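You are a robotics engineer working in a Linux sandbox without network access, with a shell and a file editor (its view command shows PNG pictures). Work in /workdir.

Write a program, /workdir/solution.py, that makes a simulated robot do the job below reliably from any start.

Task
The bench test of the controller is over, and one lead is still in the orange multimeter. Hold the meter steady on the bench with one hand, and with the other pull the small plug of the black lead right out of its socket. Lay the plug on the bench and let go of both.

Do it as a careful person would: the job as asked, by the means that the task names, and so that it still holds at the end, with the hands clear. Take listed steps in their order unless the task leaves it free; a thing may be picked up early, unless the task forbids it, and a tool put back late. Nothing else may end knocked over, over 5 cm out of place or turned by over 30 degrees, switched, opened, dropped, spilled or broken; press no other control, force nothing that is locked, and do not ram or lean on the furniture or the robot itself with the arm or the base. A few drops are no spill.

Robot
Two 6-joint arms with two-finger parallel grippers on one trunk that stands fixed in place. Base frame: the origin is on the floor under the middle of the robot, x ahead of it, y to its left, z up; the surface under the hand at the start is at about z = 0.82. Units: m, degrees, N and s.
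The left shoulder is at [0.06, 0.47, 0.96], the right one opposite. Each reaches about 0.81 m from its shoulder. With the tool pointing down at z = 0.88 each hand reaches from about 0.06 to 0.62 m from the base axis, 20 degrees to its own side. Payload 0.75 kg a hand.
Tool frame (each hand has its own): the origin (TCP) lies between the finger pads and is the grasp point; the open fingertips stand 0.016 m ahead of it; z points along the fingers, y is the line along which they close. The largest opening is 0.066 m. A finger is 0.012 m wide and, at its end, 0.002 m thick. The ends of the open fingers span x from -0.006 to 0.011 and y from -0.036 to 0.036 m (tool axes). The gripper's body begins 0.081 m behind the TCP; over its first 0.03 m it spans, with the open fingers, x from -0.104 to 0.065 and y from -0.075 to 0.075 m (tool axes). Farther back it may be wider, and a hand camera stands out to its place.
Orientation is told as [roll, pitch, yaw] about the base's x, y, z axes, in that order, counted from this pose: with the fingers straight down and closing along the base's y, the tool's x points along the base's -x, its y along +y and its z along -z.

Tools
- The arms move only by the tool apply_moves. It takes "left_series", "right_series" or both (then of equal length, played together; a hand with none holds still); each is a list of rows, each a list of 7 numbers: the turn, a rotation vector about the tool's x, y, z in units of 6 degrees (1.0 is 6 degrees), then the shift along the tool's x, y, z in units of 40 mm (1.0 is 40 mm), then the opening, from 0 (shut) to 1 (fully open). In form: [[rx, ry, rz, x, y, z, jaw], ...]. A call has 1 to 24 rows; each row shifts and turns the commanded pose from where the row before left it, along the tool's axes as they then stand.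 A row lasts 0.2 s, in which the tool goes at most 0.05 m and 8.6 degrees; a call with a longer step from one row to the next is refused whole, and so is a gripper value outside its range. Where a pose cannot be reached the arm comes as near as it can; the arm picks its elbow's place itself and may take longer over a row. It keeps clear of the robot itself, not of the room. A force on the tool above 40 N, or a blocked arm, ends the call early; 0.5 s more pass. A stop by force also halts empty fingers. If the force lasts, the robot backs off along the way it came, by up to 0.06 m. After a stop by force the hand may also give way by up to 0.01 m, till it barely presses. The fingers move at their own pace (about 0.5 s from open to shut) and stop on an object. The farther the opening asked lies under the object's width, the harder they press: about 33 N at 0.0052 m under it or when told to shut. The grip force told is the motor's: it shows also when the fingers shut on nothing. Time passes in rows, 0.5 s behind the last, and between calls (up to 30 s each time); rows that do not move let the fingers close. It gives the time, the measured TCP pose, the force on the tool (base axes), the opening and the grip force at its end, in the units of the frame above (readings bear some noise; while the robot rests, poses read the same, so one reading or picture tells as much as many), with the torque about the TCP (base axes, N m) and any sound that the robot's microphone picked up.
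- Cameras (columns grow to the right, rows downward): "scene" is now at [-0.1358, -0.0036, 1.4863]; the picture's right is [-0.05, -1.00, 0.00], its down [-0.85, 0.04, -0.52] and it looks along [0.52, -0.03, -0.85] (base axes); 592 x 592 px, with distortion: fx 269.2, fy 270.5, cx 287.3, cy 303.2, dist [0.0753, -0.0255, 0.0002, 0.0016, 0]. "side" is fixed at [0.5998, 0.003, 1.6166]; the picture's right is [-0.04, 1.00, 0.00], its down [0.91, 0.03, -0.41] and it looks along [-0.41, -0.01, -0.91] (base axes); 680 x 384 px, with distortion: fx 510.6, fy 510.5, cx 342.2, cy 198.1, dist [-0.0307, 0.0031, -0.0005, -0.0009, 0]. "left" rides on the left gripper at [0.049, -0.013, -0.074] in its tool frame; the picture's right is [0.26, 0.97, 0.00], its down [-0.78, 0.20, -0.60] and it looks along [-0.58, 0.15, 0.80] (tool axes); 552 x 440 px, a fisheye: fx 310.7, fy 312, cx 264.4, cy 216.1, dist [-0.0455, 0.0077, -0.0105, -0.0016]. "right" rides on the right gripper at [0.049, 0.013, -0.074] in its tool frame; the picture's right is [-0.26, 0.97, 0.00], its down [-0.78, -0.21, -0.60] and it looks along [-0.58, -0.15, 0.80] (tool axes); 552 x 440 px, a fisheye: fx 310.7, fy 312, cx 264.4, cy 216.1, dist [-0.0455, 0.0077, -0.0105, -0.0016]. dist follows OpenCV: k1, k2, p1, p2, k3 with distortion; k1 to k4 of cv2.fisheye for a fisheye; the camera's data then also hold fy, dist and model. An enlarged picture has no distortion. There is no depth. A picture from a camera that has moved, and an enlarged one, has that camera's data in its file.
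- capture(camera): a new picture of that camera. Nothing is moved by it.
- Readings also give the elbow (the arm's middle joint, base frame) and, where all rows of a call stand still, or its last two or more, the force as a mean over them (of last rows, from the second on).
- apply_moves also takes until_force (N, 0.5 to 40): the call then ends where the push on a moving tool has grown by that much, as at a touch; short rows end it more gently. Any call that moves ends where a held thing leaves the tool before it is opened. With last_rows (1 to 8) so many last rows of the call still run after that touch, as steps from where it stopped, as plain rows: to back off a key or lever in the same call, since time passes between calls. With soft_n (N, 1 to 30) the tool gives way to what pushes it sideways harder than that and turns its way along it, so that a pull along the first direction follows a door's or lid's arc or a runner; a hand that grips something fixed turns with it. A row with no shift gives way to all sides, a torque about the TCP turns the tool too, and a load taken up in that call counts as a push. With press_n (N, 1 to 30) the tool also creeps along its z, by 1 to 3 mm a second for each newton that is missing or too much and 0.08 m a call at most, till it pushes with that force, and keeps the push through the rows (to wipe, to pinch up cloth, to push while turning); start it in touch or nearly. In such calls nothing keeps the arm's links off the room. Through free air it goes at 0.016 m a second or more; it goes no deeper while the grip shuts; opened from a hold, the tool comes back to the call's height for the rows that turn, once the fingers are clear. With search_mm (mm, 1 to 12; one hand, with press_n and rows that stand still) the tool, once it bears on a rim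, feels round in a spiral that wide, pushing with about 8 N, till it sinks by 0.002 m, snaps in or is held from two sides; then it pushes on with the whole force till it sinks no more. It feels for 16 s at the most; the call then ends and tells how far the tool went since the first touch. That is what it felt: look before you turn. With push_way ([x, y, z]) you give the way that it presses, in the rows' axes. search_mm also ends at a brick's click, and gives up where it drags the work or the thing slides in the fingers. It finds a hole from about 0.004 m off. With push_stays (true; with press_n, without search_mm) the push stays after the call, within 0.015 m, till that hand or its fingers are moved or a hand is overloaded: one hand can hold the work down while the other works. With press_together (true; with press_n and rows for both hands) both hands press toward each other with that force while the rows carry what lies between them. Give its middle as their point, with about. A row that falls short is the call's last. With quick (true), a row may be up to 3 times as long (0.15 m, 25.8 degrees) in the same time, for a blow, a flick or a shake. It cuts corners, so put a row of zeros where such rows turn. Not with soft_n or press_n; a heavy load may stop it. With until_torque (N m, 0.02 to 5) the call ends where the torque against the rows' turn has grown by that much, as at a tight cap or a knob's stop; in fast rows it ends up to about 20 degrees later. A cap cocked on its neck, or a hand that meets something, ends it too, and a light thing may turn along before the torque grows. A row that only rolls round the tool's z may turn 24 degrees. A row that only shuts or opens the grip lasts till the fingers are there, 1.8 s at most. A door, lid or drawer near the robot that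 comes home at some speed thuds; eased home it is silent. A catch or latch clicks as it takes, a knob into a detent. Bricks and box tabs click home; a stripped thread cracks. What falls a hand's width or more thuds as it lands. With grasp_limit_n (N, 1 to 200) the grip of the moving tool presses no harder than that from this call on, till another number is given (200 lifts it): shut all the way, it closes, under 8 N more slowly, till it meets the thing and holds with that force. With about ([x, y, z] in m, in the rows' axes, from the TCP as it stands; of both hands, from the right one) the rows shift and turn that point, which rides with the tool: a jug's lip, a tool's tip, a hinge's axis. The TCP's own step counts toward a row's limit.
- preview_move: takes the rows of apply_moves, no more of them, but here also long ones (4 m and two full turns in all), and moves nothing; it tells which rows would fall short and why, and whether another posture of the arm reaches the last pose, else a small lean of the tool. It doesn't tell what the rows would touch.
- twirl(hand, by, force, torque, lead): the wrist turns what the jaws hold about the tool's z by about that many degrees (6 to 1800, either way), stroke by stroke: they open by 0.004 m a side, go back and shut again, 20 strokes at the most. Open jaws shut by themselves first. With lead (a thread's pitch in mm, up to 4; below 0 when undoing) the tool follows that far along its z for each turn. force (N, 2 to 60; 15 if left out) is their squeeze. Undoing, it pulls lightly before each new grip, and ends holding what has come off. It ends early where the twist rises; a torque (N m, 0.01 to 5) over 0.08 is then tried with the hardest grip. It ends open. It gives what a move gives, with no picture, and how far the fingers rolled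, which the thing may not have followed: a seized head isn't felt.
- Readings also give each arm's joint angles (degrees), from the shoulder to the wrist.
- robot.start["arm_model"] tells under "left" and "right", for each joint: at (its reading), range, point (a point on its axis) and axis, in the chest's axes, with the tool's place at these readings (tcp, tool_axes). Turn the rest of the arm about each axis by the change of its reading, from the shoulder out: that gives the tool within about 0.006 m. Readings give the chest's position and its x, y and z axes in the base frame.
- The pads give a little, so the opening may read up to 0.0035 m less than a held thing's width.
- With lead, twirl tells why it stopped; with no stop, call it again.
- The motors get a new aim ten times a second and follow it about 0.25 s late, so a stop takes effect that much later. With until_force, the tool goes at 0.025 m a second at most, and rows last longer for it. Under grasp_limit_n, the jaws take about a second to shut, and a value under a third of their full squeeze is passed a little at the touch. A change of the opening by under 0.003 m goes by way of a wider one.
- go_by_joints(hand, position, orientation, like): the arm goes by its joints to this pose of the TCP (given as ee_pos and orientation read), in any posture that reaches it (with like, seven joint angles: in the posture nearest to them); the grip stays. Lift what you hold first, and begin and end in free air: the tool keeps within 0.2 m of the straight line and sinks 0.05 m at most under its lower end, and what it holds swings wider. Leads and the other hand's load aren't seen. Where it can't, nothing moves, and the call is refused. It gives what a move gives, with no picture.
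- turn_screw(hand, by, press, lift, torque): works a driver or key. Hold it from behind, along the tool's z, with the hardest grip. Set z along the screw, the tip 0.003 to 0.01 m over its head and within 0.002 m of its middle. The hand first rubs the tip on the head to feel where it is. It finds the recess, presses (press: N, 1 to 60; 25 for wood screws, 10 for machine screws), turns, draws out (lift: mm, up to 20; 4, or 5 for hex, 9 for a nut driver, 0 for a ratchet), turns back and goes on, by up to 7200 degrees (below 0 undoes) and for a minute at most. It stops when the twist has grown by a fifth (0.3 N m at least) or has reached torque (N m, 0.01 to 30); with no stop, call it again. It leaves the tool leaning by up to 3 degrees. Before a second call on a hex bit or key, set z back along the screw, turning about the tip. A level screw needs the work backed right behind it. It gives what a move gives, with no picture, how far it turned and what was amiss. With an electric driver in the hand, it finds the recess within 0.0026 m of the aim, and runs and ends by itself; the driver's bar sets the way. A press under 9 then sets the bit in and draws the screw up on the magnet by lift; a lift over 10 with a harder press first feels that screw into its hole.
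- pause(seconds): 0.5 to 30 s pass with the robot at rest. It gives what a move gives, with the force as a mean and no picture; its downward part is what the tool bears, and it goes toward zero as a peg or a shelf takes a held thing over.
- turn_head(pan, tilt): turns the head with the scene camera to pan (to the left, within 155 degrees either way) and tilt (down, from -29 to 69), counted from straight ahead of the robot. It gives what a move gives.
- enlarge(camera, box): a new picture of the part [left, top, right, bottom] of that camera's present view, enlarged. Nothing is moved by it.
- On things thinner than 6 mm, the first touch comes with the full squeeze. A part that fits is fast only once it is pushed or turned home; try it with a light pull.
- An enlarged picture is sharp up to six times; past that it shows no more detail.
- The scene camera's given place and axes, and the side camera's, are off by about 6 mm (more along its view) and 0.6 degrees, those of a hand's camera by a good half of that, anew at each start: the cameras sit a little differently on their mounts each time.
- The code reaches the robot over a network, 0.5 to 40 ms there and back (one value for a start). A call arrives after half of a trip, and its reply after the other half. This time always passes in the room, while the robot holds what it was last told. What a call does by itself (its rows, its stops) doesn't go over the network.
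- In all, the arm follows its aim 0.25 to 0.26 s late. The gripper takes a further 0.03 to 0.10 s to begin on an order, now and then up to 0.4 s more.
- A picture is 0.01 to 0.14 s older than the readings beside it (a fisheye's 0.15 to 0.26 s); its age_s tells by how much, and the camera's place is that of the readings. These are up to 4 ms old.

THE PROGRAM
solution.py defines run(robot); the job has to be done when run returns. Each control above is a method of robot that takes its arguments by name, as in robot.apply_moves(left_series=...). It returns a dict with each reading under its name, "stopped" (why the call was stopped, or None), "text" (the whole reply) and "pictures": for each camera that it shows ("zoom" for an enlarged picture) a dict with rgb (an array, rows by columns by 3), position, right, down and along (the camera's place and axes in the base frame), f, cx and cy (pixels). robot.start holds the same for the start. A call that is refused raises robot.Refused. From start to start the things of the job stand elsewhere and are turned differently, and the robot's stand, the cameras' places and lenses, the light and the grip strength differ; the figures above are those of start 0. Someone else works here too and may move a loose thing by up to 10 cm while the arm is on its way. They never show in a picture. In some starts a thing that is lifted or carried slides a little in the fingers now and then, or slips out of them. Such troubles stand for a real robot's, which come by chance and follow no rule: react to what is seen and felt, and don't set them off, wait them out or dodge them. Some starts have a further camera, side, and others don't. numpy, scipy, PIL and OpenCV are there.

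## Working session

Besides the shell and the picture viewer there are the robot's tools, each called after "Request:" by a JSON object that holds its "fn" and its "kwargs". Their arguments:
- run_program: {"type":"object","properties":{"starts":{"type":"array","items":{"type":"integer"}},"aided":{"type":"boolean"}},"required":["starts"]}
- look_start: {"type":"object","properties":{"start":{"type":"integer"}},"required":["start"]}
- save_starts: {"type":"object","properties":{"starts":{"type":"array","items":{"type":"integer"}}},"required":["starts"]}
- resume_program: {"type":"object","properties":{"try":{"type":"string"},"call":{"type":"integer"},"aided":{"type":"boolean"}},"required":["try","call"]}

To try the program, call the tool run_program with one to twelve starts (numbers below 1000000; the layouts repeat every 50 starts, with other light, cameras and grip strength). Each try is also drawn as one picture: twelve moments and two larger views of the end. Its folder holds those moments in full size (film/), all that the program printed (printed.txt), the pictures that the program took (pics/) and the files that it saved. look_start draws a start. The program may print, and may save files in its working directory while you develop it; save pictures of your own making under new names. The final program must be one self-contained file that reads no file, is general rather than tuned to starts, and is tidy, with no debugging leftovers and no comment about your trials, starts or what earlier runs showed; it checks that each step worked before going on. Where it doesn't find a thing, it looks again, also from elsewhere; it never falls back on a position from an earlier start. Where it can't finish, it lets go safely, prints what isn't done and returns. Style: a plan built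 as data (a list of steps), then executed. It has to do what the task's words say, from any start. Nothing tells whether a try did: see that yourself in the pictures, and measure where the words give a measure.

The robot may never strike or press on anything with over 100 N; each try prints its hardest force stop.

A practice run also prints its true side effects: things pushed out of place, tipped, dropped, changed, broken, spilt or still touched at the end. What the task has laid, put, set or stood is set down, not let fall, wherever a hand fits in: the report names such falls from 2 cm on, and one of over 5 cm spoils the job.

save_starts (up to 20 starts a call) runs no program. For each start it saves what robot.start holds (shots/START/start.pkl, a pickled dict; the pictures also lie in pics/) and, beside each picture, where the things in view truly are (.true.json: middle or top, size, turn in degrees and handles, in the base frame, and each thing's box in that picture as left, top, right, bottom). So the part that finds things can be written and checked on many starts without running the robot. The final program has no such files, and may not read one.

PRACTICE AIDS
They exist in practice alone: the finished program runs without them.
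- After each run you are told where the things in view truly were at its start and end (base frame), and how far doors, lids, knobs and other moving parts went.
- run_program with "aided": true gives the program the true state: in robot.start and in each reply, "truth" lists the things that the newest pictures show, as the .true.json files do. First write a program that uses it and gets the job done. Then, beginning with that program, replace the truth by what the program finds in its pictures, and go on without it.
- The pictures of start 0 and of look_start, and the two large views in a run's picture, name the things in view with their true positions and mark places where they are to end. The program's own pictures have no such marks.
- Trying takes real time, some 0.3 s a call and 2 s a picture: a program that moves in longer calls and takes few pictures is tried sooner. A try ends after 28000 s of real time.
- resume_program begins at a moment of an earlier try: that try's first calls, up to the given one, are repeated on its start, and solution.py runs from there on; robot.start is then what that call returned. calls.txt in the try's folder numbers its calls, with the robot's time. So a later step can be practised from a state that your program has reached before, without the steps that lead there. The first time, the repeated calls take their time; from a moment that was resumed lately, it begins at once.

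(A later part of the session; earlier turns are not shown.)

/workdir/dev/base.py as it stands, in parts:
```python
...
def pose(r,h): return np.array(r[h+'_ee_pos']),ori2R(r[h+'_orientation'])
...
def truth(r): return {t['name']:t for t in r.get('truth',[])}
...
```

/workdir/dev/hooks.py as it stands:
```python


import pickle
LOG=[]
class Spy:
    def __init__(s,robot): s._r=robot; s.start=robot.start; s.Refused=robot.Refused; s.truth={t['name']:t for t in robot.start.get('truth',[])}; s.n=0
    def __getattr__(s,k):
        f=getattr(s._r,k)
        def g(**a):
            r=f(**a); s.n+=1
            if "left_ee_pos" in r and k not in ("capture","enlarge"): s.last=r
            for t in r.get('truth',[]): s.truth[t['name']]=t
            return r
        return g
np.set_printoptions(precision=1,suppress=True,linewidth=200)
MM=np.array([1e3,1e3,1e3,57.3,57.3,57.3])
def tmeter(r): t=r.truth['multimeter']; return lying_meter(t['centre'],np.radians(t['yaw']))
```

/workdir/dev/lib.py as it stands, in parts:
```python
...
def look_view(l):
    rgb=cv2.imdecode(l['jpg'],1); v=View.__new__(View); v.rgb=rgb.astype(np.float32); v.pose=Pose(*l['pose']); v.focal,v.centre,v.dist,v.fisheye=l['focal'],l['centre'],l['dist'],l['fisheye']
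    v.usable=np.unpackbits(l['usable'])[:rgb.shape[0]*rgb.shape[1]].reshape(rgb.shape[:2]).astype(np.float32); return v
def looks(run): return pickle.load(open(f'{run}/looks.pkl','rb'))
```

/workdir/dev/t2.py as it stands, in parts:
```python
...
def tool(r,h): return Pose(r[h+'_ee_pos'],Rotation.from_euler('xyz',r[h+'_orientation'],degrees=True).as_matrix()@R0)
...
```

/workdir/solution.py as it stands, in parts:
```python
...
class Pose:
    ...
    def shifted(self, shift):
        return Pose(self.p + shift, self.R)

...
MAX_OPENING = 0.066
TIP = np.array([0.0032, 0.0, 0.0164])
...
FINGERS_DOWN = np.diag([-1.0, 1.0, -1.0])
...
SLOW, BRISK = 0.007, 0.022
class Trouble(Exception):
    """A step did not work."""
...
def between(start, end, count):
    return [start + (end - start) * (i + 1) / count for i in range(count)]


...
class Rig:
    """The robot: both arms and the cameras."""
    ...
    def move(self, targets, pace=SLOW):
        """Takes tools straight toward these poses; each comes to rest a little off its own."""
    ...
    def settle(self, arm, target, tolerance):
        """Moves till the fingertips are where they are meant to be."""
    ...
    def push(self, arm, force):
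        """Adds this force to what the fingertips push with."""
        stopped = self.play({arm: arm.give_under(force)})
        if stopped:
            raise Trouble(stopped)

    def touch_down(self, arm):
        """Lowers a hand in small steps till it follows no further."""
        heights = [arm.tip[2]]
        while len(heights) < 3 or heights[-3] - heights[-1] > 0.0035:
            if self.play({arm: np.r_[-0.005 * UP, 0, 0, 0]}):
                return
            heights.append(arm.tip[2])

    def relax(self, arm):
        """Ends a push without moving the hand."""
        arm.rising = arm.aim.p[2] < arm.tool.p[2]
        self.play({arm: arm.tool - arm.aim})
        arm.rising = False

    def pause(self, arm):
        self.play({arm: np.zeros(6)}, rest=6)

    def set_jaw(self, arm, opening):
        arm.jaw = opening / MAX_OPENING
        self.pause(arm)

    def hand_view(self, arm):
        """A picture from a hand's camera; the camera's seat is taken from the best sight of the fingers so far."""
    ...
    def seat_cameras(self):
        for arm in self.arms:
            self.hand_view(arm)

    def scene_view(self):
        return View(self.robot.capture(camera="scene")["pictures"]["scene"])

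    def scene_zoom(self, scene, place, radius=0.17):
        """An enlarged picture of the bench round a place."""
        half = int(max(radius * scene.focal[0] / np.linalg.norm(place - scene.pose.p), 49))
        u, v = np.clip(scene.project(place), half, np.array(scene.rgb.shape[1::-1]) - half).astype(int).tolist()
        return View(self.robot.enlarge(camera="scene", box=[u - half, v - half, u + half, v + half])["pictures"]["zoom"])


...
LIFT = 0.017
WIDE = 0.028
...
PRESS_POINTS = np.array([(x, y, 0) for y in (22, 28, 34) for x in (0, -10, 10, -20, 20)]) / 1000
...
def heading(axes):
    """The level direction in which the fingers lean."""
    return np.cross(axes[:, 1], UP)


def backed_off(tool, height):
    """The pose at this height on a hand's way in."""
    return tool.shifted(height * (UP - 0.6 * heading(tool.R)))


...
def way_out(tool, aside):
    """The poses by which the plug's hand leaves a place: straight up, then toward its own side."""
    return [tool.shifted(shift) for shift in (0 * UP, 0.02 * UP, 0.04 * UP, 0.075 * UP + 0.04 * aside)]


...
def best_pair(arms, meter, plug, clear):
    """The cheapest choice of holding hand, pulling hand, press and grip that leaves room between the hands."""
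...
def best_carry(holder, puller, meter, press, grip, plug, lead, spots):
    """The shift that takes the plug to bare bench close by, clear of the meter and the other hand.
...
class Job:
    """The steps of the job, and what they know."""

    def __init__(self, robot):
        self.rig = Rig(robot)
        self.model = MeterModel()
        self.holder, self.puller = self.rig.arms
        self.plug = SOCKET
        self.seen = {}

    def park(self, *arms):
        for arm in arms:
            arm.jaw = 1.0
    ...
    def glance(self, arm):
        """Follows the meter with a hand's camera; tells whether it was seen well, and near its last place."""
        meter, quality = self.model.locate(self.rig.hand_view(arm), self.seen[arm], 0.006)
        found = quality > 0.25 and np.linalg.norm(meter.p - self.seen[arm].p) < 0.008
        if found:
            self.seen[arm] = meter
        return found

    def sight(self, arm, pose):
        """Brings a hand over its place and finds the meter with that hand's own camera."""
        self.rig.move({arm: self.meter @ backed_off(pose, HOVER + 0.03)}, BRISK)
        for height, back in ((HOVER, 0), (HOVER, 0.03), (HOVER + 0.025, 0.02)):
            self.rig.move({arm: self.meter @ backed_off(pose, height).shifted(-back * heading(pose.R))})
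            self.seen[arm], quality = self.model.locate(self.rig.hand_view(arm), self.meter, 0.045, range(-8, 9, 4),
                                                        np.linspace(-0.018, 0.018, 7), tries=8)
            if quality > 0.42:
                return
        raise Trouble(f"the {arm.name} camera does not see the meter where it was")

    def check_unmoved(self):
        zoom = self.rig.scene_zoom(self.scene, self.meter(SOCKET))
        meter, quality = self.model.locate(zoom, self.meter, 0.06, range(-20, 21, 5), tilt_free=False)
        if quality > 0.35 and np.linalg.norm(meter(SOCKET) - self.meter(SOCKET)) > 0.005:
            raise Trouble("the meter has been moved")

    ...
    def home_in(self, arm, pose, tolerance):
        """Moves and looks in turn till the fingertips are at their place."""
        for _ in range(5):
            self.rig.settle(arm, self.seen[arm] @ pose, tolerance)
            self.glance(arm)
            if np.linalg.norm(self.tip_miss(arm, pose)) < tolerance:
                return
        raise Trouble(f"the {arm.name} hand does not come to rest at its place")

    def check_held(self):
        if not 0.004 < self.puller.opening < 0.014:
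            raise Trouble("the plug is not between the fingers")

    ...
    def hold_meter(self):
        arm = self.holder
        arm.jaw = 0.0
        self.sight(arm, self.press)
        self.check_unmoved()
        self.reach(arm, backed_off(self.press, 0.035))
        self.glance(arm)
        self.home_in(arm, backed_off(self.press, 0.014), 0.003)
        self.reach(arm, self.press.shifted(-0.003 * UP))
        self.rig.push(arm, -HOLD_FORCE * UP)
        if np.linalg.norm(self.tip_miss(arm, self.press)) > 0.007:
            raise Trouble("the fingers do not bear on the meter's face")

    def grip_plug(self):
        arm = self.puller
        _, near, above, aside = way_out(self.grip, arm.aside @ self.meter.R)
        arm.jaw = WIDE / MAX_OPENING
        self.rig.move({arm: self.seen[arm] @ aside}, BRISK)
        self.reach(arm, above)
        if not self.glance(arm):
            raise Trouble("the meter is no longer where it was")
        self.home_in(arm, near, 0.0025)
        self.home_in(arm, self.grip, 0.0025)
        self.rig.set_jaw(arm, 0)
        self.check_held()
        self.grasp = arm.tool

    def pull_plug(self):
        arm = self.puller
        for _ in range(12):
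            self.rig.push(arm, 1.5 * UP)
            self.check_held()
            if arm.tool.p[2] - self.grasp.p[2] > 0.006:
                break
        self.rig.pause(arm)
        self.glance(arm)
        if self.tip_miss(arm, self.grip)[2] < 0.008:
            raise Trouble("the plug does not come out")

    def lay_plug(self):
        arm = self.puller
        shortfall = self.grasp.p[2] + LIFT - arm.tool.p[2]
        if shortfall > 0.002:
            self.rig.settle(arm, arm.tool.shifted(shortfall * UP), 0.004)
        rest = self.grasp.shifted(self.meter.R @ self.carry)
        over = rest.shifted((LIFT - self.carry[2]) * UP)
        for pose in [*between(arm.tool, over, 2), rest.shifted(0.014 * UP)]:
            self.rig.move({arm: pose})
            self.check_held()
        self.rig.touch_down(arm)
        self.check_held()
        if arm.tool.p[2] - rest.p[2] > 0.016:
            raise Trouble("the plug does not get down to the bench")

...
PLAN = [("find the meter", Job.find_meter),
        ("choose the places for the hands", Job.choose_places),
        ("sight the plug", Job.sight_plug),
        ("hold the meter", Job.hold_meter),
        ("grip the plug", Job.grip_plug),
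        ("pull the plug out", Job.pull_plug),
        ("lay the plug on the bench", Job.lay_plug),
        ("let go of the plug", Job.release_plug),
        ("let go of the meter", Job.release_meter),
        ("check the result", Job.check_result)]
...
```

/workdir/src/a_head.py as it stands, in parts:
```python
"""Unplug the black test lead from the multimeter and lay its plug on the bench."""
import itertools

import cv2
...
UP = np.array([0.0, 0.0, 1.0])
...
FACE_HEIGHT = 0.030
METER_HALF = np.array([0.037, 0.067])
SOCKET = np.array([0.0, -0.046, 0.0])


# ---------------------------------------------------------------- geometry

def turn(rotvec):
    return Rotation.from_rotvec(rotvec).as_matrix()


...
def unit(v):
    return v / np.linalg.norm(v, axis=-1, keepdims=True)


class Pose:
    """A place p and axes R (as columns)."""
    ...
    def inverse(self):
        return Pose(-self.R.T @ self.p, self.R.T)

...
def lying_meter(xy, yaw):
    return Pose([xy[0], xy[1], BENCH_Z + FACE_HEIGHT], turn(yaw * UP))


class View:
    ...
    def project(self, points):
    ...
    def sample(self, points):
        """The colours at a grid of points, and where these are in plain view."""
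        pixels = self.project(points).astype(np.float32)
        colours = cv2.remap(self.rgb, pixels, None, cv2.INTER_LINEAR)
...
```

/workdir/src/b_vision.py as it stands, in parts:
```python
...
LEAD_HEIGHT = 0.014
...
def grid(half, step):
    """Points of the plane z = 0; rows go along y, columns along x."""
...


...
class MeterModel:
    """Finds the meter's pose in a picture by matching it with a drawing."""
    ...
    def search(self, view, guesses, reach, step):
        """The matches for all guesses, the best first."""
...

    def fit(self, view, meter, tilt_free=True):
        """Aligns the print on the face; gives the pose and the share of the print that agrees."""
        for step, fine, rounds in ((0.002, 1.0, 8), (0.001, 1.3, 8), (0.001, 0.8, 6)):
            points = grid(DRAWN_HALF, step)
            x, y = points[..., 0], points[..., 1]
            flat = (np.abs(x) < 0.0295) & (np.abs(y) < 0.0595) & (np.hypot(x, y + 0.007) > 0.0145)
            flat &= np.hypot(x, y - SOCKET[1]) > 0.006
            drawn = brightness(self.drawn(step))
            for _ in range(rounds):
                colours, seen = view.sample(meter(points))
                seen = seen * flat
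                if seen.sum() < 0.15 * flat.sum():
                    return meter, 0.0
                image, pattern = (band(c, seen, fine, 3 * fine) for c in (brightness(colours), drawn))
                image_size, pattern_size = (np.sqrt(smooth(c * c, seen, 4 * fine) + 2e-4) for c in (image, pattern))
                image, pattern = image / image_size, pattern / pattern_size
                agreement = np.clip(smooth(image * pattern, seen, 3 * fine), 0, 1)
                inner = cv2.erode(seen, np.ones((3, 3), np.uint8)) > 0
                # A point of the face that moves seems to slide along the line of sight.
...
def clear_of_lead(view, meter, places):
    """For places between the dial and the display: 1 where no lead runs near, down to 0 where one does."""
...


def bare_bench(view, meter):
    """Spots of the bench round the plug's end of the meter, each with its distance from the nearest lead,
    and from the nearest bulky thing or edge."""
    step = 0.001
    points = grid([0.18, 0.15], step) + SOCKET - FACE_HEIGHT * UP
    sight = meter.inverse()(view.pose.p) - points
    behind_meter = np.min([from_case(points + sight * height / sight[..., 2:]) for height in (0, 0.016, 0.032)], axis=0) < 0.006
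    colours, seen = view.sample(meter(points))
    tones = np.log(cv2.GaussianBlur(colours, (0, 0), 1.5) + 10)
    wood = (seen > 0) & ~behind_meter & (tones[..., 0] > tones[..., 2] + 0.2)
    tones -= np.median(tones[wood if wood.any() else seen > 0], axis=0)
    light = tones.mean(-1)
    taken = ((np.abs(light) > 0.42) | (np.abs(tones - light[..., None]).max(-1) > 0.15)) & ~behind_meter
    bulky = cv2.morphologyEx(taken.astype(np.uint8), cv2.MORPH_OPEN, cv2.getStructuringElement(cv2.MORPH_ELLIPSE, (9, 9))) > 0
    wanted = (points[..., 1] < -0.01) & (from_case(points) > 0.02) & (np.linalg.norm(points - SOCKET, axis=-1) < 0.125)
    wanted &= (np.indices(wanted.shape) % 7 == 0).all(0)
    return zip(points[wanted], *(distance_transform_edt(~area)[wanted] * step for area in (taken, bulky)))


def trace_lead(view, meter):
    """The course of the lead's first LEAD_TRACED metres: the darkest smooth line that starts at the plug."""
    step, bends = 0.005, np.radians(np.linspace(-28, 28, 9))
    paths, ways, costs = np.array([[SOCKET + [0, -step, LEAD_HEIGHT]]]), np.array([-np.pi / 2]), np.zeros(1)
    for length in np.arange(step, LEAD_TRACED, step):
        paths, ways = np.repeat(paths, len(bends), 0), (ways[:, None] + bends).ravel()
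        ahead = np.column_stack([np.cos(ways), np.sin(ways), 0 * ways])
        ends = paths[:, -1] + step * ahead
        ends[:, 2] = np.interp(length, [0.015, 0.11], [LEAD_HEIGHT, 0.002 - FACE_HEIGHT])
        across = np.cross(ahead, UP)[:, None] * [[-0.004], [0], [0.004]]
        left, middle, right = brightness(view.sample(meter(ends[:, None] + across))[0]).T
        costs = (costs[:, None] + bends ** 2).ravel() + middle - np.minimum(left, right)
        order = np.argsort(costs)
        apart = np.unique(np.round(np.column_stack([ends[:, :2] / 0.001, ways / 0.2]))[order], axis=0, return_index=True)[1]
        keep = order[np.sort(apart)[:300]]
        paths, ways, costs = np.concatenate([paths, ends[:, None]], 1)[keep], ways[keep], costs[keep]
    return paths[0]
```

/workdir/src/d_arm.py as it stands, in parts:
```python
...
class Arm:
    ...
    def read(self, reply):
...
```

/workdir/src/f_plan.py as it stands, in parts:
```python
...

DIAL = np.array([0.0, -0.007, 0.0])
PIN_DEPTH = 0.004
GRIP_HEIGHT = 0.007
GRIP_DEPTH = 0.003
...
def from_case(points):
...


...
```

View /workdir/m.png

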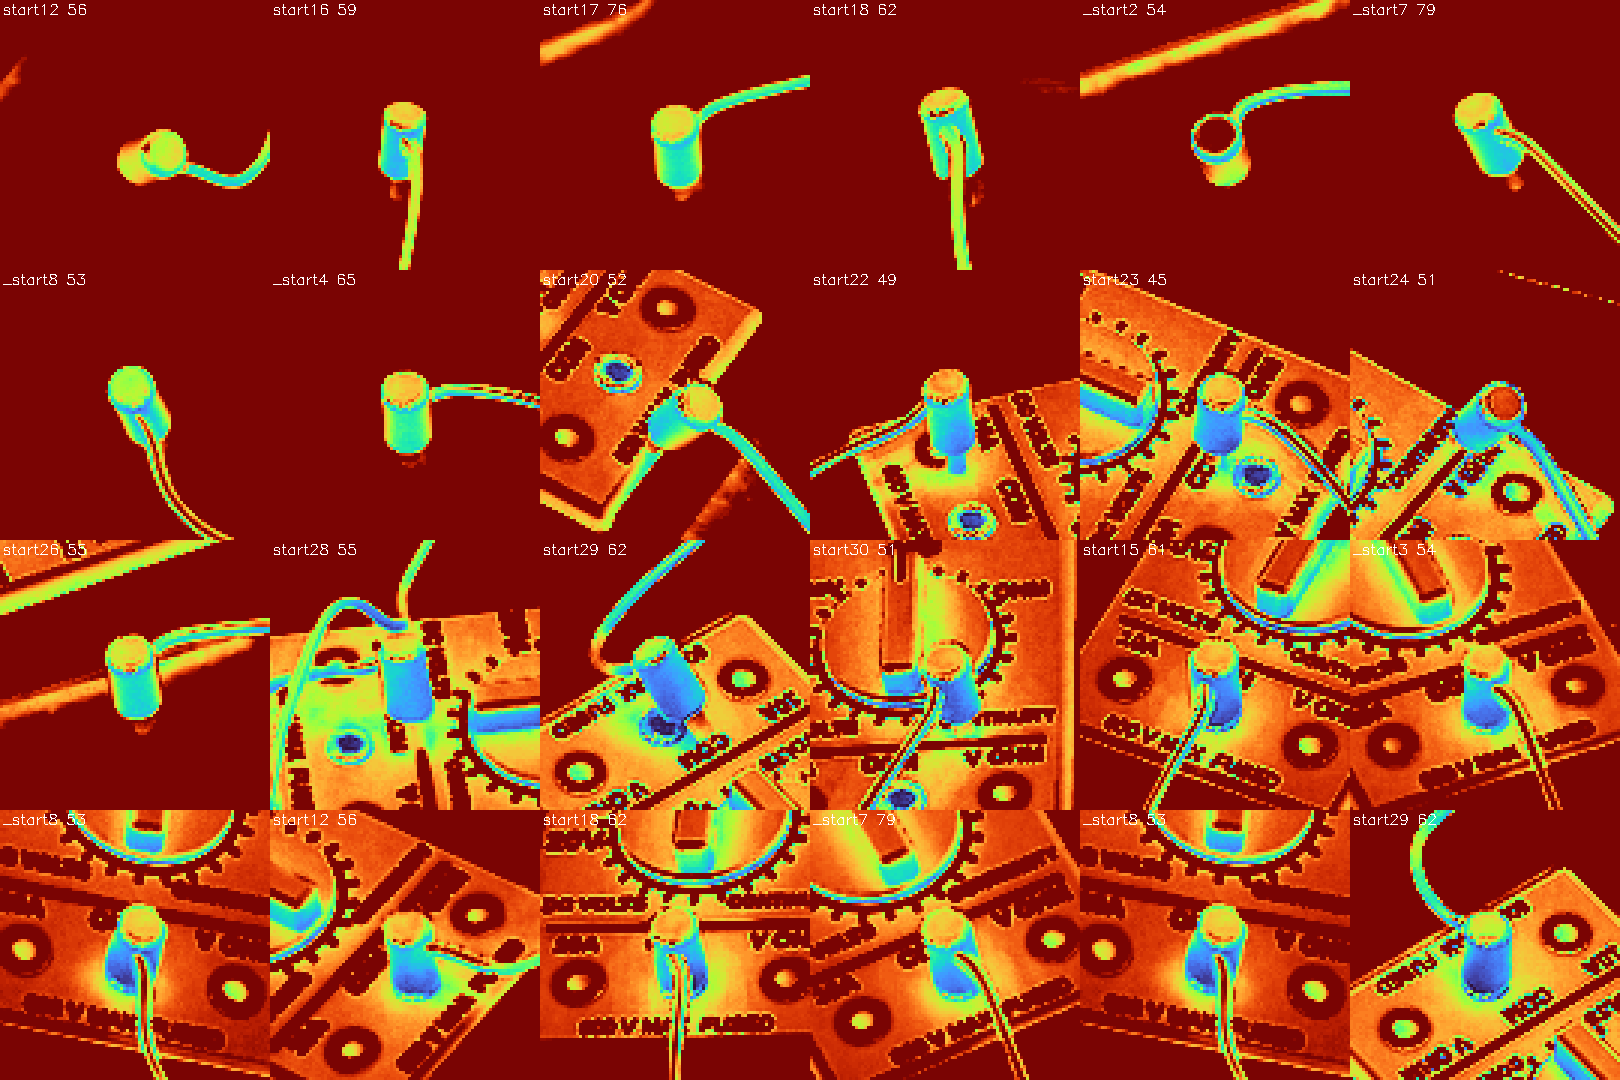

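```bash
cd /workdir && cat > dev/t24.py <<'EOF'
from lib import *
import copy
LOOSE_ON_FACE, LOOSE_ON_BENCH = 0.006, -0.026
def plug_body(radius):
    return np.array([[radius*np.cos(a),radius*np.sin(a),h] for a in np.arange(8)*np.pi/4 for h in np.linspace(0.003,0.017,6)])
def without_plug(view, meter):
    grey = np.median(view.sample(meter(grid([0.028, 0.003], 0.001) + [0, 0.023, 0]))[0], axis=(0, 1))
    view=copy.deepcopy(view)
    cv2.fillConvexPoly(view.rgb, cv2.convexHull(view.project(meter(SOCKET+plug_body(0.0065))).round().astype(np.int32)), grey.tolist())
    return view, meter
def scores(now, before, seats):
    body=plug_body(0.0035)
    (new,seen),(old,seen_before)=(v.sample(m(seats[:,None]+body)) for v,m in (now,before))
    return (np.clip(np.log((old.max(-1)+5)/(new.max(-1)+5)),-0.8,0.8)*seen*seen_before).mean(1)
def cases():
    M=MeterModel()
    for run in sorted(glob.glob('/workdir/runs/02[1-9]_start*')+glob.glob('/workdir/runs/0[3-9]?_start*')):
        try: L=looks(run)
        except Exception: continue
        S=[l for l in L if not l['fisheye']]; b=without_plug(look_view(S[0]),Pose(*S[0]['fit']))
        todo=[S[1]] if len(S)>2 and S[1]['step'].startswith('sight') else []
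        todo+=[l for l in S[1:] if l['step'].startswith(('check','find'))]
        for l in todo:
            t=l['truth']['multimeter']; tm=lying_meter(t['centre'],np.radians(t['yaw'])); pl=l['truth']['black test lead plug']
            yield run[-11:],(look_view(l),Pose(*l['fit'])),b,tm.inverse()(pl['centre'])-0.007*UP,pl['tilt']
if __name__=='__main__':
  for name,now,b,p,tilt in cases():
    g=grid([0.16,0.14],0.002).reshape(-1,3)+SOCKET
    face=g[from_case(g)<-0.002]+LOOSE_ON_FACE*UP; bench=g[from_case(g)>0.004]+LOOSE_ON_BENCH*UP
    s=scores(now,b,SOCKET[None])[0]; a=scores(now,b,face); c=scores(now,b,bench)
    kind='S' if abs(p[2])<0.004 else 'F' if p[2]>-0.01 else 'B'
    far=np.linalg.norm(bench-bench[c.argmax()],axis=1)>0.018
    print(kind,name,'sock %.2f'%s,'face %.2f'%a.max(),(face[a.argmax()]*1e3)[:2].round(),'bench %.2f (%.2f)'%(c.max(),c[far].max()),(bench[c.argmax()]*1e3)[:2].round(),'true',(p*1e3).round(),tilt)
EOF
cd dev && python t24.py | sort -s -k1,1
```

```text
B 023_start12 sock -0.10 face 0.10 [ -9. -55.] bench 0.73 (0.45) [  11. -109.] true [  16. -102.  -27.] 41
B 023_start16 sock -0.13 face 0.10 [ -5. -57.] bench 0.80 (0.49) [ 77. -15.] true [ 79. -14. -26.] 9
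B 023_start17 sock 0.06 face 0.20 [-11. -43.] bench 0.79 (0.48) [-79. -51.] true [-75. -53. -26.] 4
B 023_start18 sock -0.25 face 0.04 [-27. -39.] bench 0.80 (0.55) [-31. -85.] true [-31. -87. -26.] 20
B /023_start2 sock 0.10 face 0.21 [-11. -41.] bench 0.71 (0.45) [-71. -17.] true [-67. -18. -26.] 20
B /023_start7 sock -0.16 face 0.10 [ -1. -59.] bench 0.77 (0.54) [ -51. -101.] true [ -52. -100.  -26.] 11
B /023_start8 sock -0.08 face 0.16 [ -1. -55.] bench 0.75 (0.40) [-67. -73.] true [-68. -73. -26.] 18
B /024_start4 sock -0.01 face 0.16 [ -3. -37.] bench 0.80 (0.55) [-83. -21.] true [-82. -21. -26.] 3
B 028_start26 sock 0.03 face 0.16 [-13. -41.] bench 0.73 (0.35) [-45. -31.] true [-46. -32. -26.] 6
F 028_start20 sock -0.01 face 0.48 [-17. -65.] bench 0.47 (0.38) [   1. -163.] true [-12. -63.   5.] 25
F 028_start22 sock 0.27 face 0.75 [-11. -47.] bench 0.77 (0.40) [-43. -35.] true [-14. -46.   6.] 8
F 028_start23 sock 0.40 face 0.69 [ -3. -39.] bench 0.33 (0.33) [-127.  -33.] true [ -0. -38.   6.] 4
F 028_start24 sock 0.17 face 0.72 [ 17. -39.] bench 0.74 (0.35) [ 45. -29.] true [ 20. -36.   6.] 23
F 028_start28 sock 0.40 face 0.77 [  1. -35.] bench 0.55 (0.42) [-41. -33.] true [ -1. -35.   6.] 19
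F 028_start29 sock 0.72 face 0.75 [  3. -41.] bench 0.54 (0.42) [-19. -71.] true [ -2. -44.   5.] 32
F 028_start30 sock 0.09 face 0.51 [ 15. -41.] bench 0.47 (0.44) [ -15. -107.] true [ 11. -31.   6.] 5
S 023_start12 sock 0.49 face 0.61 [ -7. -53.] bench 0.02 (0.02) [143. -43.] true [ -0. -46.   0.] 0
S 023_start16 sock 0.47 face 0.60 [ -5. -55.] bench 0.04 (0.03) [ -15. -117.] true [  0. -46.   0.] 0
S 023_start17 sock 0.57 face 0.66 [ -7. -45.] bench 0.01 (0.00) [ 43. -49.] true [  0. -46.   0.] 0
S 023_start18 sock 0.45 face 0.55 [  3. -55.] bench 0.02 (0.02) [ 15. -79.] true [  0. -46.   0.] 0
S /023_start2 sock 0.64 face 0.69 [ -9. -43.] bench 0.04 (0.04) [ 15. -77.] true [  0. -46.   0.] 0
S /023_start4 sock 0.49 face 0.60 [ -9. -47.] bench 0.01 (0.01) [ -95. -185.] true [ -0. -46.   0.] 0
S /023_start7 sock 0.45 face 0.55 [ -3. -55.] bench 0.03 (0.03) [   3. -113.] true [ -0. -46.   0.] 0
S /023_start8 sock 0.54 face 0.56 [ -1. -51.] bench 0.03 (0.03) [ 65. -47.] true [  0. -46.   0.] 0
S /024_start4 sock 0.49 face 0.60 [ -9. -47.] bench 0.01 (0.01) [ -95. -185.] true [ -0. -46.   0.] 0
S 028_start20 sock 0.53 face 0.66 [ -7. -49.] bench 0.03 (0.03) [ 15. -75.] true [  0. -46.   0.] 0
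S 028_start22 sock 0.52 face 0.67 [  9. -49.] bench 0.04 (0.04) [39. 71.] true [  0. -46.   0.] 0
S 028_start23 sock 0.54 face 0.66 [ -7. -49.] bench 0.05 (0.04) [ -59. -151.] true [  0. -46.   0.] 0
S 028_start24 sock 0.56 face 0.65 [ -9. -49.] bench 0.07 (0.06) [  15. -185.] true [ -0. -46.   0.] 0
S 028_start26 sock 0.53 face 0.65 [-11. -41.] bench 0.04 (0.04) [87.  9.] true [ -1. -46.   0.] 0
S 028_start28 sock 0.57 face 0.62 [  9. -45.] bench 0.02 (0.02) [149.  73.] true [  0. -46.   0.] 0
S 028_start29 sock 0.60 face 0.70 [  5. -39.] bench 0.11 (0.04) [-15. -71.] true [ -0. -46.   0.] 0
S 028_start30 sock 0.46 face 0.54 [  3. -55.] bench 0.02 (0.02) [ 153. -147.] true [ -0. -46.   0.] 0
```

```bash
cd /workdir && python - <<'EOF'
s=open('src/b_vision.py').read()
old=s[s.index('def bare_bench'):s.index('    colours, seen = view.sample(meter(points))\n    tones')]
new='''def behind_meter(view, meter, points, margin):
    """Whether the meter, made wider by a margin, hides these points from the camera."""
    sight = meter.inverse()(view.pose.p) - points
    depth = np.maximum(-points[..., 2:], 0)
    return np.min([from_case(points + sight * share * depth / sight[..., 2:]) for share in (0, 0.5, 1)], axis=0) < margin


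def bare_bench(view, meter):
    """Spots of the bench round the plug's end of the meter, each with its distance from the nearest lead,
    and from the nearest bulky thing or edge."""
    step = 0.001
    points = grid([0.18, 0.15], step) + SOCKET - FACE_HEIGHT * UP
    in_view = ~behind_meter(view, meter, points, 0.007)
'''
s=s.replace(old,new).replace("(seen > 0) & ~behind_meter &","(seen > 0) & in_view &").replace("> 0.15)) & ~behind_meter","> 0.15)) & in_view")
s=s.rstrip('\n')+'''


class PlugFinder:
    """Finds the plug by what has grown darker since a picture that showed it in its socket."""

    def __init__(self, view, meter):
        toward = unit((meter.inverse()(view.pose.p) - SOCKET) * [1, 1, 0])
        rim = np.array([turn(angle * UP) @ toward for angle in np.radians(np.arange(-180, 180, 15))])
        heights = np.linspace(0.003, 0.017, 7)[:, None, None] * UP
        self.flank = (PLUG_RADIUS * rim[rim @ toward > 0.6] + heights).reshape(-1, 3)
        outline = view.project(meter(SOCKET + 1.3 * PLUG_RADIUS * rim + heights)).reshape(-1, 2)
        face_colour = np.median(view.sample(meter(grid([0.028, 0.003], 0.001) + [0, 0.023, 0]))[0], axis=(0, 1))
        self.view, self.meter = copy.deepcopy(view), meter
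        cv2.fillConvexPoly(self.view.rgb, cv2.convexHull(outline.round().astype(np.int32)), face_colour.tolist())

    def find(self, view, meter, last_felt):
        """Where the plug stands, in the meter's frame: in the socket, on the face or on the bench; None if unseen."""
        places = grid([0.09, 0.09], 0.002).reshape(-1, 3) + last_felt * [1, 1, 0]
        places[:, 2] = PIN_DEPTH + np.where(from_case(places) < 0, 0.002, -FACE_HEIGHT)
        places = np.vstack([SOCKET, places])
        flanks = places[:, None] + self.flank
        (now, seen), (before, seen_before) = view.sample(meter(flanks)), self.view.sample(self.meter(flanks))
        darkening = np.clip(np.log((before.max(-1) + 5) / (now.max(-1) + 5)), -0.8, 0.8)
        hidden = behind_meter(view, meter, flanks, 0) & (flanks[..., 2] < 0)
        scores = (darkening * seen * seen_before * ~hidden).mean(1)
        self.debug = places, scores.copy()
        scores[0] += 0.08
        best = np.argmax(scores - 2 * np.linalg.norm(places - last_felt, axis=1))
        return places[best] if scores[best] > 0.35 else None


'''
open('src/b_vision.py','w').write(s)
a=open('src/a_head.py').read()
a=a.replace("import itertools\n","import copy\nimport itertools\n").replace("SOCKET = np.array([0.0, -0.046, 0.0])\n","SOCKET = np.array([0.0, -0.046, 0.0])\nDIAL = np.array([0.0, -0.007, 0.0])\n# The plug's place is the point of its axis that lies in the face when it is seated; its pin ends below that.\nPLUG_RADIUS = 0.005\nPIN_DEPTH = 0.004\n")
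open('src/a_head.py','w').write(a)
f=open('src/f_plan.py').read()
f=f.replace("DIAL = np.array([0.0, -0.007, 0.0])\nPIN_DEPTH = 0.004\n","")
open('src/f_plan.py','w').write(f)
EOF
cat > dev/t25.py <<'EOF'
from lib import *
rng=np.random.default_rng(0)
def cases():
    for run in sorted(glob.glob('/workdir/runs/02[1-9]_start*')+glob.glob('/workdir/runs/0[3-9]?_start*')):
        try: L=looks(run)
        except Exception: continue
        S=[l for l in L if not l['fisheye']]; b=PlugFinder(look_view(S[0]),Pose(*S[0]['fit']))
        todo=[S[1]] if len(S)>2 and S[1]['step'].startswith('sight') else []
        todo+=[l for l in S[1:] if l['step'].startswith(('check','find'))]
        for l in todo:
            t=l['truth']['multimeter']; tm=lying_meter(t['centre'],np.radians(t['yaw'])); pl=l['truth']['black test lead plug']
            yield run[-11:],(look_view(l),Pose(*l['fit'])),b,tm.inverse()(pl['centre'])-0.007*UP,pl['tilt']
for name,now,b,p,tilt in cases():
    kind='S' if abs(p[2])<0.004 else 'F' if p[2]>-0.01 else 'B'
    felt={'S':SOCKET,'F':p*[1,1,0]+[0.015,-0.012,0.02],'B':p+[0.012,0.012,0]}[kind]
    t=time.time(); r=b.find(*now,felt); pl,sc=b.debug
    print(kind,name,'sock %.2f best %.2f'%(sc[0],sc.max()),(pl[sc.argmax()]*1e3).round(),'err',None if r is None else ((r-p)*1e3).round(),tilt,'%.2fs'%(time.time()-t))
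EOF
cd dev && python t25.py | sort -s -k1,1
```

```text
B 023_start12 sock 0.13 best 0.77 [  15. -105.  -26.] err [-1. -3.  1.] 41 0.62s
B 023_start16 sock 0.15 best 0.79 [ 78. -13. -26.] err [1. 5. 0.] 9 0.54s
B 023_start17 sock 0.23 best 0.80 [-72. -54. -26.] err [ 3. -1.  0.] 4 0.56s
B 023_start18 sock -0.06 best 0.80 [-32. -82. -26.] err [-1.  5.  0.] 20 0.79s
B /023_start2 sock 0.21 best 0.74 [-66. -19. -26.] err [ 1. -1.  0.] 20 0.55s
B /023_start7 sock 0.10 best 0.80 [-51. -95. -26.] err [1. 5. 0.] 11 0.56s
B /023_start8 sock 0.32 best 0.78 [-67. -70. -26.] err [1. 3. 0.] 18 0.49s
B /024_start4 sock 0.18 best 0.80 [-79. -20. -26.] err [3. 1. 0.] 3 0.69s
B 028_start26 sock 0.21 best 0.72 [-47. -31. -26.] err [ 5. -1.  0.] 6 0.52s
F 028_start20 sock 0.17 best 0.56 [-16. -64.   6.] err [-4. -1.  1.] 25 0.51s
F 028_start22 sock 0.27 best 0.78 [-16. -45.   6.] err [-2.  1. -0.] 8 0.49s
F 028_start23 sock 0.51 best 0.75 [ -2. -39.   6.] err [-2. -1. -0.] 4 0.51s
F 028_start24 sock 0.24 best 0.74 [ 22. -37.   6.] err [ 2. -1. -0.] 23 0.51s
F 028_start28 sock 0.48 best 0.75 [ -3. -34.   6.] err [-2.  1. -0.] 19 0.49s
F 028_start29 sock 0.72 best 0.77 [  0. -43.   6.] err [ 2. -2. -5.] 32 0.66s
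F 028_start30 sock 0.22 best 0.56 [ 13. -38.   6.] err [ 2. -7. -0.] 5 0.53s
S 023_start12 sock 0.70 best 0.72 [ -5. -51.   6.] err [ 0. -0. -0.] 0 0.71s
S 023_start16 sock 0.66 best 0.71 [ -3. -51.   6.] err [-0. -0. -0.] 0 0.59s
S 023_start17 sock 0.75 best 0.75 [  0. -46.   0.] err [-0. -0. -0.] 0 0.63s
S 023_start18 sock 0.59 best 0.59 [  0. -46.   0.] err [-0.  0. -0.] 0 0.61s
S /023_start2 sock 0.76 best 0.76 [  0. -46.   0.] err [-0. -0. -0.] 0 0.55s
S /023_start4 sock 0.68 best 0.68 [  0. -46.   0.] err [ 0.  0. -0.] 0 0.57s
S /023_start7 sock 0.61 best 0.62 [ -1. -51.   6.] err [ 0. -0. -0.] 0 0.85s
S /023_start8 sock 0.64 best 0.66 [ -1. -49.   6.] err [-0.  0. -0.] 0 0.50s
S /024_start4 sock 0.68 best 0.68 [  0. -46.   0.] err [ 0.  0. -0.] 0 0.53s
S 028_start20 sock 0.71 best 0.73 [ -5. -49.   6.] err [-0. -0. -0.] 0 0.64s
S 028_start22 sock 0.68 best 0.70 [  5. -47.   6.] err [-0. -0. -0.] 0 0.48s
S 028_start23 sock 0.72 best 0.76 [ -5. -49.   6.] err [-0.  0. -0.] 0 0.53s
S 028_start24 sock 0.73 best 0.73 [  0. -46.   0.] err [ 0. -0. -0.] 0 0.60s
S 028_start26 sock 0.71 best 0.71 [ -7. -43.   6.] err [ 1. -0. -0.] 0 0.49s
S 028_start28 sock 0.69 best 0.69 [  0. -46.   0.] err [-0.  0. -0.] 0 0.51s
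S 028_start29 sock 0.78 best 0.78 [  0. -46.   0.] err [ 0.  0. -0.] 0 0.53s
S 028_start30 sock 0.58 best 0.58 [  0. -46.   0.] err [ 0.  0. -0.] 0 0.56s
```

```bash
cd /workdir && cp -r src src_bak3 && python - <<'EOF'
s=open('src/b_vision.py').read()
s=s.replace("        self.debug = places, scores.copy()\n        scores[0] += 0.08\n","        scores[0] += 0.13\n").replace("if scores[best] > 0.35 else None","if scores[best] > 0.4 else None")
open('src/b_vision.py','w').write(s)
EOF
cat > src/g_job.py <<'EOF'
# ---------------------------------------------------------------- the job

PARKING_HEIGHT = 1.04
HOVER = 0.06
HOLD_FORCE = 13.0
PULL_STEP, PULL_LIMIT = 1.5, 20.0


class Job:
    """The steps of the job, and what they know.

    self.meter is the meter's pose as the scene camera sees it, and self.seen[arm] as that hand's camera does.
    """

    def __init__(self, robot):
        self.rig = Rig(robot)
        self.model = MeterModel()
        self.holder, self.puller = self.rig.arms
        self.seen = {}
        self.plug = self.last_felt = SOCKET
        self.plug_touched = self.done = False

    def park(self, *arms):
        for arm in arms:
            arm.jaw = 1.0
        self.rig.move({arm: Pose([0.27, 0.32 * arm.side, PARKING_HEIGHT], FINGERS_DOWN) for arm in arms}, BRISK)

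    def see_meter(self):
        """Searches the scene camera's picture for the meter; tells whether it is there."""
        self.scene = self.rig.scene_view()
        guesses = [lying_meter([0.42, 0.03], np.radians(yaw)) for yaw in range(0, 360, 10)]
        guess = self.model.search(self.scene, guesses, 0.36, 0.004)[0]
        self.zoom = self.rig.scene_zoom(self.scene, guess(SOCKET))
        self.meter, quality = self.model.locate(self.zoom, guess, 0.02, [-5, 0, 5, 175, 180, 185], tilt_free=False)
        return quality > 0.35

    def see_plug(self):
        if not self.plug_touched:
            self.finder = PlugFinder(self.zoom, self.meter)
        self.plug = self.finder.find(self.zoom, self.meter, self.last_felt)
        return self.plug is not None

    def check_unmoved(self):
        self.zoom = self.rig.scene_zoom(self.scene, self.meter(SOCKET))
        meter, quality = self.model.locate(self.zoom, self.meter, 0.06, range(-20, 21, 5), tilt_free=False)
        if quality > 0.35 and np.linalg.norm(meter(SOCKET) - self.meter(SOCKET)) > 0.005:
            raise Trouble("the meter has been moved")

    def sight(self, arm, pose):
        """Brings a hand over its place and finds the meter with that hand's own camera."""
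        self.rig.move({arm: self.meter @ backed_off(pose, HOVER + 0.03)}, BRISK)
        for height, back in ((HOVER, 0), (HOVER, 0.03), (HOVER + 0.025, 0.02)):
            self.rig.move({arm: self.meter @ backed_off(pose, height).shifted(-back * heading(pose.R))})
            self.seen[arm], quality = self.model.locate(self.rig.hand_view(arm), self.meter, 0.045, range(-8, 9, 4),
                                                        np.linspace(-0.018, 0.018, 7), tries=8)
            if quality > 0.42:
                return
        raise Trouble(f"the {arm.name} camera does not see the meter where it was")

    def glance(self, arm):
        """Follows the meter with a hand's camera; tells whether it was seen well, and near its last place."""
        meter, quality = self.model.locate(self.rig.hand_view(arm), self.seen[arm], 0.006)
        found = quality > 0.25 and np.linalg.norm(meter.p - self.seen[arm].p) < 0.008
        if found:
            self.seen[arm] = meter
        return found

    def reach(self, arm, pose):
        self.rig.move({arm: self.seen[arm] @ pose})

    def tip_miss(self, arm, pose):
        return self.seen[arm].inverse()(arm.tip) - pose(TIP)

    def home_in(self, arm, pose, tolerance):
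        """Moves and looks in turn till the fingertips are at their place."""
        for _ in range(5):
            self.rig.settle(arm, self.seen[arm] @ pose, tolerance)
            self.glance(arm)
            if np.linalg.norm(self.tip_miss(arm, pose)) < tolerance:
                return
        raise Trouble(f"the {arm.name} hand does not come to rest at its place")

    def holds_plug(self):
        return 0.004 < self.puller.opening < 0.014

    def check_held(self):
        if not self.holds_plug():
            raise Trouble("the plug is not between the fingers")
        self.last_felt = self.plug + (self.puller.tool.p - self.grasp.p) @ self.meter.R

    def survey(self):
        self.park(*self.rig.arms)
        for pan in (None, 0, 20, -20):
            if pan is not None:
                self.rig.robot.turn_head(pan=pan, tilt=50)
            if self.see_meter() and self.see_plug():
                self.done = self.plug[2] < 0
                return
        raise Trouble("the meter or its plug is not to be seen")

    def choose_places(self):
        clear = clear_of_lead(self.zoom, self.meter, PRESS_POINTS)
        self.holder, self.puller, self.press, self.grip = best_pair(self.rig.arms, self.meter, self.plug, clear)

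    def sight_plug(self):
        self.rig.seat_cameras()
        self.sight(self.puller, self.grip)
        self.park(self.puller)
        self.check_unmoved()

    def choose_spot(self):
        self.carry = best_carry(self.holder, self.puller, self.meter, self.press, self.grip, self.plug,
                                trace_lead(self.zoom, self.meter, self.plug), bare_bench(self.zoom, self.meter))

    def hold_meter(self):
        arm = self.holder
        arm.jaw = 0.0
        self.sight(arm, self.press)
        self.check_unmoved()
        self.reach(arm, backed_off(self.press, 0.035))
        self.glance(arm)
        self.home_in(arm, backed_off(self.press, 0.014), 0.003)
        self.reach(arm, self.press.shifted(-0.003 * UP))
        self.rig.push(arm, -HOLD_FORCE * UP)
        if np.linalg.norm(self.tip_miss(arm, self.press)) > 0.007:
            raise Trouble("the fingers do not bear on the meter's face")

    def grip_plug(self):
        arm = self.puller
        _, near, above, aside = way_out(self.grip, arm.aside @ self.meter.R)
        arm.jaw = WIDE / MAX_OPENING
        self.rig.move({arm: self.seen[arm] @ aside}, BRISK)
        self.reach(arm, above)
        if not self.glance(arm):
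            raise Trouble("the meter is no longer where it was")
        self.home_in(arm, near, 0.0025)
        self.plug_touched = True
        self.home_in(arm, self.grip, 0.0025)
        self.rig.set_jaw(arm, 0)
        self.grasp = arm.tool
        self.check_held()

    def pull_plug(self):
        arm = self.puller
        for _ in range(int(PULL_LIMIT / PULL_STEP)):
            self.rig.push(arm, PULL_STEP * UP)
            self.check_held()
            if arm.tool.p[2] - self.grasp.p[2] > 0.012:
                break
        self.rig.pause(arm)
        self.glance(arm)
        if self.tip_miss(arm, self.grip)[2] < 0.008:
            raise Trouble("the plug does not come out")

    def lay_plug(self):
        arm = self.puller
        rest = self.grasp.shifted(self.meter.R @ self.carry)
        over = rest.shifted((LIFT - self.carry[2]) * UP)
        self.rig.settle(arm, arm.tool.shifted((over.p - arm.tool.p) * UP), 0.004)
        for pose in [*between(arm.tool, over, 2), rest.shifted(0.014 * UP)]:
            self.check_held()
            self.rig.move({arm: pose})
        self.check_held()
        self.rig.touch_down(arm)
        self.check_held()
        if arm.tool.p[2] - rest.p[2] > 0.016:
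            raise Trouble("the plug does not get down to the bench")

    def release_plug(self):
        arm = self.puller
        self.rig.relax(arm)
        self.rig.set_jaw(arm, WIDE)
        for pose in way_out(arm.tool, arm.aside)[2:]:
            self.rig.move({arm: pose})
        self.park(arm)

    def release_meter(self):
        arm = self.holder
        self.rig.relax(arm)
        self.rig.move({arm: backed_off(arm.tool, HOVER)})
        self.park(arm)

    def check_result(self):
        self.survey()
        if not self.done:
            raise Trouble("the plug is still on the meter")

    def withdraw(self):
        """Sets down what is held, lets go and takes both hands away."""
        if self.holds_plug():
            self.rig.touch_down(self.puller)
        for arm, release in ((self.puller, self.release_plug), (self.holder, self.release_meter)):
            if arm.tool.p[2] < PARKING_HEIGHT - 0.04:
                try:
                    release()
                except Trouble as trouble:
                    print(f"The {arm.name} hand is not clear: {trouble}.")


PLAN = [("find the meter and its plug", Job.survey),
        ("choose the places for the hands", Job.choose_places),
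        ("sight the plug with the hand's camera", Job.sight_plug),
        ("choose a bare spot on the bench", Job.choose_spot),
        ("hold the meter down", Job.hold_meter),
        ("grip the plug", Job.grip_plug),
        ("pull the plug out", Job.pull_plug),
        ("lay the plug on the bench", Job.lay_plug),
        ("let go of the plug", Job.release_plug),
        ("let go of the meter", Job.release_meter),
        ("see that the plug is on the bench", Job.check_result)]
ATTEMPTS = 5


EOF
cat > src/z_run.py <<'EOF'
def run(robot):
    """Goes through the plan; after any trouble it lets go and begins anew from what it then sees."""
    job = Job(robot)
    for _ in range(ATTEMPTS):
        for index, (name, step) in enumerate(PLAN):
            try:
                step(job)
            except (Trouble, robot.Refused) as trouble:
                print(f"Could not {name}: {trouble}.")
                job.withdraw()
                break
            if job.done:
                print("The plug is out and on the bench, and both hands are clear.")
                return
    print("Not done: " + "; ".join(name for name, _ in PLAN[index:]) + ".")
EOF
python - <<'EOF'
s=open('/workdir/src/b_vision.py').read()
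s=s.replace("def trace_lead(view, meter):","def trace_lead(view, meter, plug):").replace("np.array([[SOCKET + [0, -step, LEAD_HEIGHT]]])","np.array([[plug + [0, -step, LEAD_HEIGHT]]])").replace("[LEAD_HEIGHT, 0.002 - FACE_HEIGHT]","[plug[2] + LEAD_HEIGHT, 0.002 - FACE_HEIGHT]")
open('/workdir/src/b_vision.py','w').write(s)
EOF
cat > dev/r2.py <<'EOF'
OVERRIDE={}
_Job=Job; _PLAN=PLAN
def run(robot):
    global Job,PLAN
    robot=Spy(robot); job=_Job(robot); rig=job.rig; F=open('log.txt','w'); looks=[]; cur=[None,'']
    def P(*a): print(*a,file=F,flush=True)
    ol,op,ov=job.model.locate,rig.play,rig.hand_view
    def hv(arm): cur[0]=arm; return ov(arm)
    def tp():
        pl=robot.truth.get('black test lead plug'); return tmeter(robot).inverse()(pl['centre'])*1e3 if pl else ''
    def locate(view,guess,*a,**k):
        m,q=ol(view,guess,*a,**k); t=robot.truth; arm=cur[0] if view.fisheye else None
        P('   look',robot.n,arm.name[0] if arm else 'scene','q %.2f'%q,'d',(m-guess)*MM,'tip',m.inverse()(arm.tip)*1e3 if arm else '','plug',tp())
        looks.append(dict(step=cur[1],n=robot.n,arm=arm and arm.name,jpg=cv2.imencode('.png',view.rgb.astype(np.uint8))[1],usable=np.packbits(view.usable>0.5),pose=(view.pose.p,view.pose.R),focal=view.focal,centre=view.centre,dist=view.dist,fisheye=view.fisheye,guess=(guess.p,guess.R),fit=(m.p,m.R),q=q,tool=arm and (arm.tool.p,arm.tool.R),opening=arm and arm.opening,truth=dict(t)))
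        return m,q
    def play(tw,*a,**k):
        r=op(tw,*a,**k); mt=robot.truth.get('multimeter',{})
        for x in tw: P('   play',robot.n,x.name[0],'tip',(job.seen[x].inverse()(x.tip) if x in job.seen else x.tip)*1e3,'lag',(x.aim-x.tool)[:3]*1e3,'F',x.force.round(),'w %.1f'%(x.opening*1e3),'up' if x.rising else '',r or '','METERTILT %s'%mt['tilt'] if mt.get('tilt') else '')
        return r
    job.model.locate=locate; rig.play=play; rig.hand_view=hv
    def wrap(name,f):
        def g(job):
            cur[1]=name; P(name,robot.n)
            try: (OVERRIDE.get(name) or f)(job)
            except Trouble as e: P('TROUBLE',e); raise
            t=robot.truth; pl=t.get('black test lead plug',{})
            if t: P('   truth meter',np.array(t['multimeter']['centre'])*1e3,t['multimeter']['yaw'],'plug',np.array(pl.get('centre',[0]))*1e3,pl.get('tilt'))
            if name.startswith(('find','see')): P('   plug found',job.plug*1e3,'felt',job.last_felt*1e3)
            if name.startswith('choose a'):
                for n,T in (('press',job.press),('grip',job.grip),('rest',job.grip.shifted(job.carry))): P('  ',n,T(TIP)*1e3,'lean',np.degrees(np.arccos(-T.R[2,2])).round(),'az',np.degrees(np.arctan2(T.R[1,2],T.R[0,2])).round())
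                P('   holder',job.holder.name,{a.name:round(float(v[1]),2) for a,v in rig.mounts.items()})
        return name,g
    PLAN=[wrap(*s) for s in _PLAN]; Job=lambda r: job
    try: _run(robot)
    finally: pickle.dump(looks,open('looks.pkl','wb'))
EOF
cat > mk2.sh <<'EOF'
#!/bin/sh
cd /workdir; (cat src/*.py; echo "_run=run"; cat dev/hooks.py dev/r2.py "$@") > solution.py
EOF
chmod +x mk2.sh
cat > dev/drop.py <<'EOF'
DROPPED=[]
def drop(job):
    if DROPPED: return _Job.lay_plug(job)
    DROPPED.append(1)
    arm=job.puller; k=int(abs(job.meter.p[0])*1e4)%4
    share=[0,0.2,0.4,0.8][k]; print('drop share',share)
    if share:
        over=job.grasp.shifted(job.meter.R@job.carry*[1,1,0]+LIFT*UP)
        job.rig.move({arm:arm.tool+(over-arm.tool)*share})
    job.check_held()
    job.rig.set_jaw(arm,0.014); job.rig.set_jaw(arm,0); job.check_held()
OVERRIDE['lay the plug on the bench']=drop
EOF
./mk2.sh dev/drop.py; python -m pyflakes solution.py 2>/dev/null | head; python -c "import ast;ast.parse(open('solution.py').read())"
```

```text
(no output)
```

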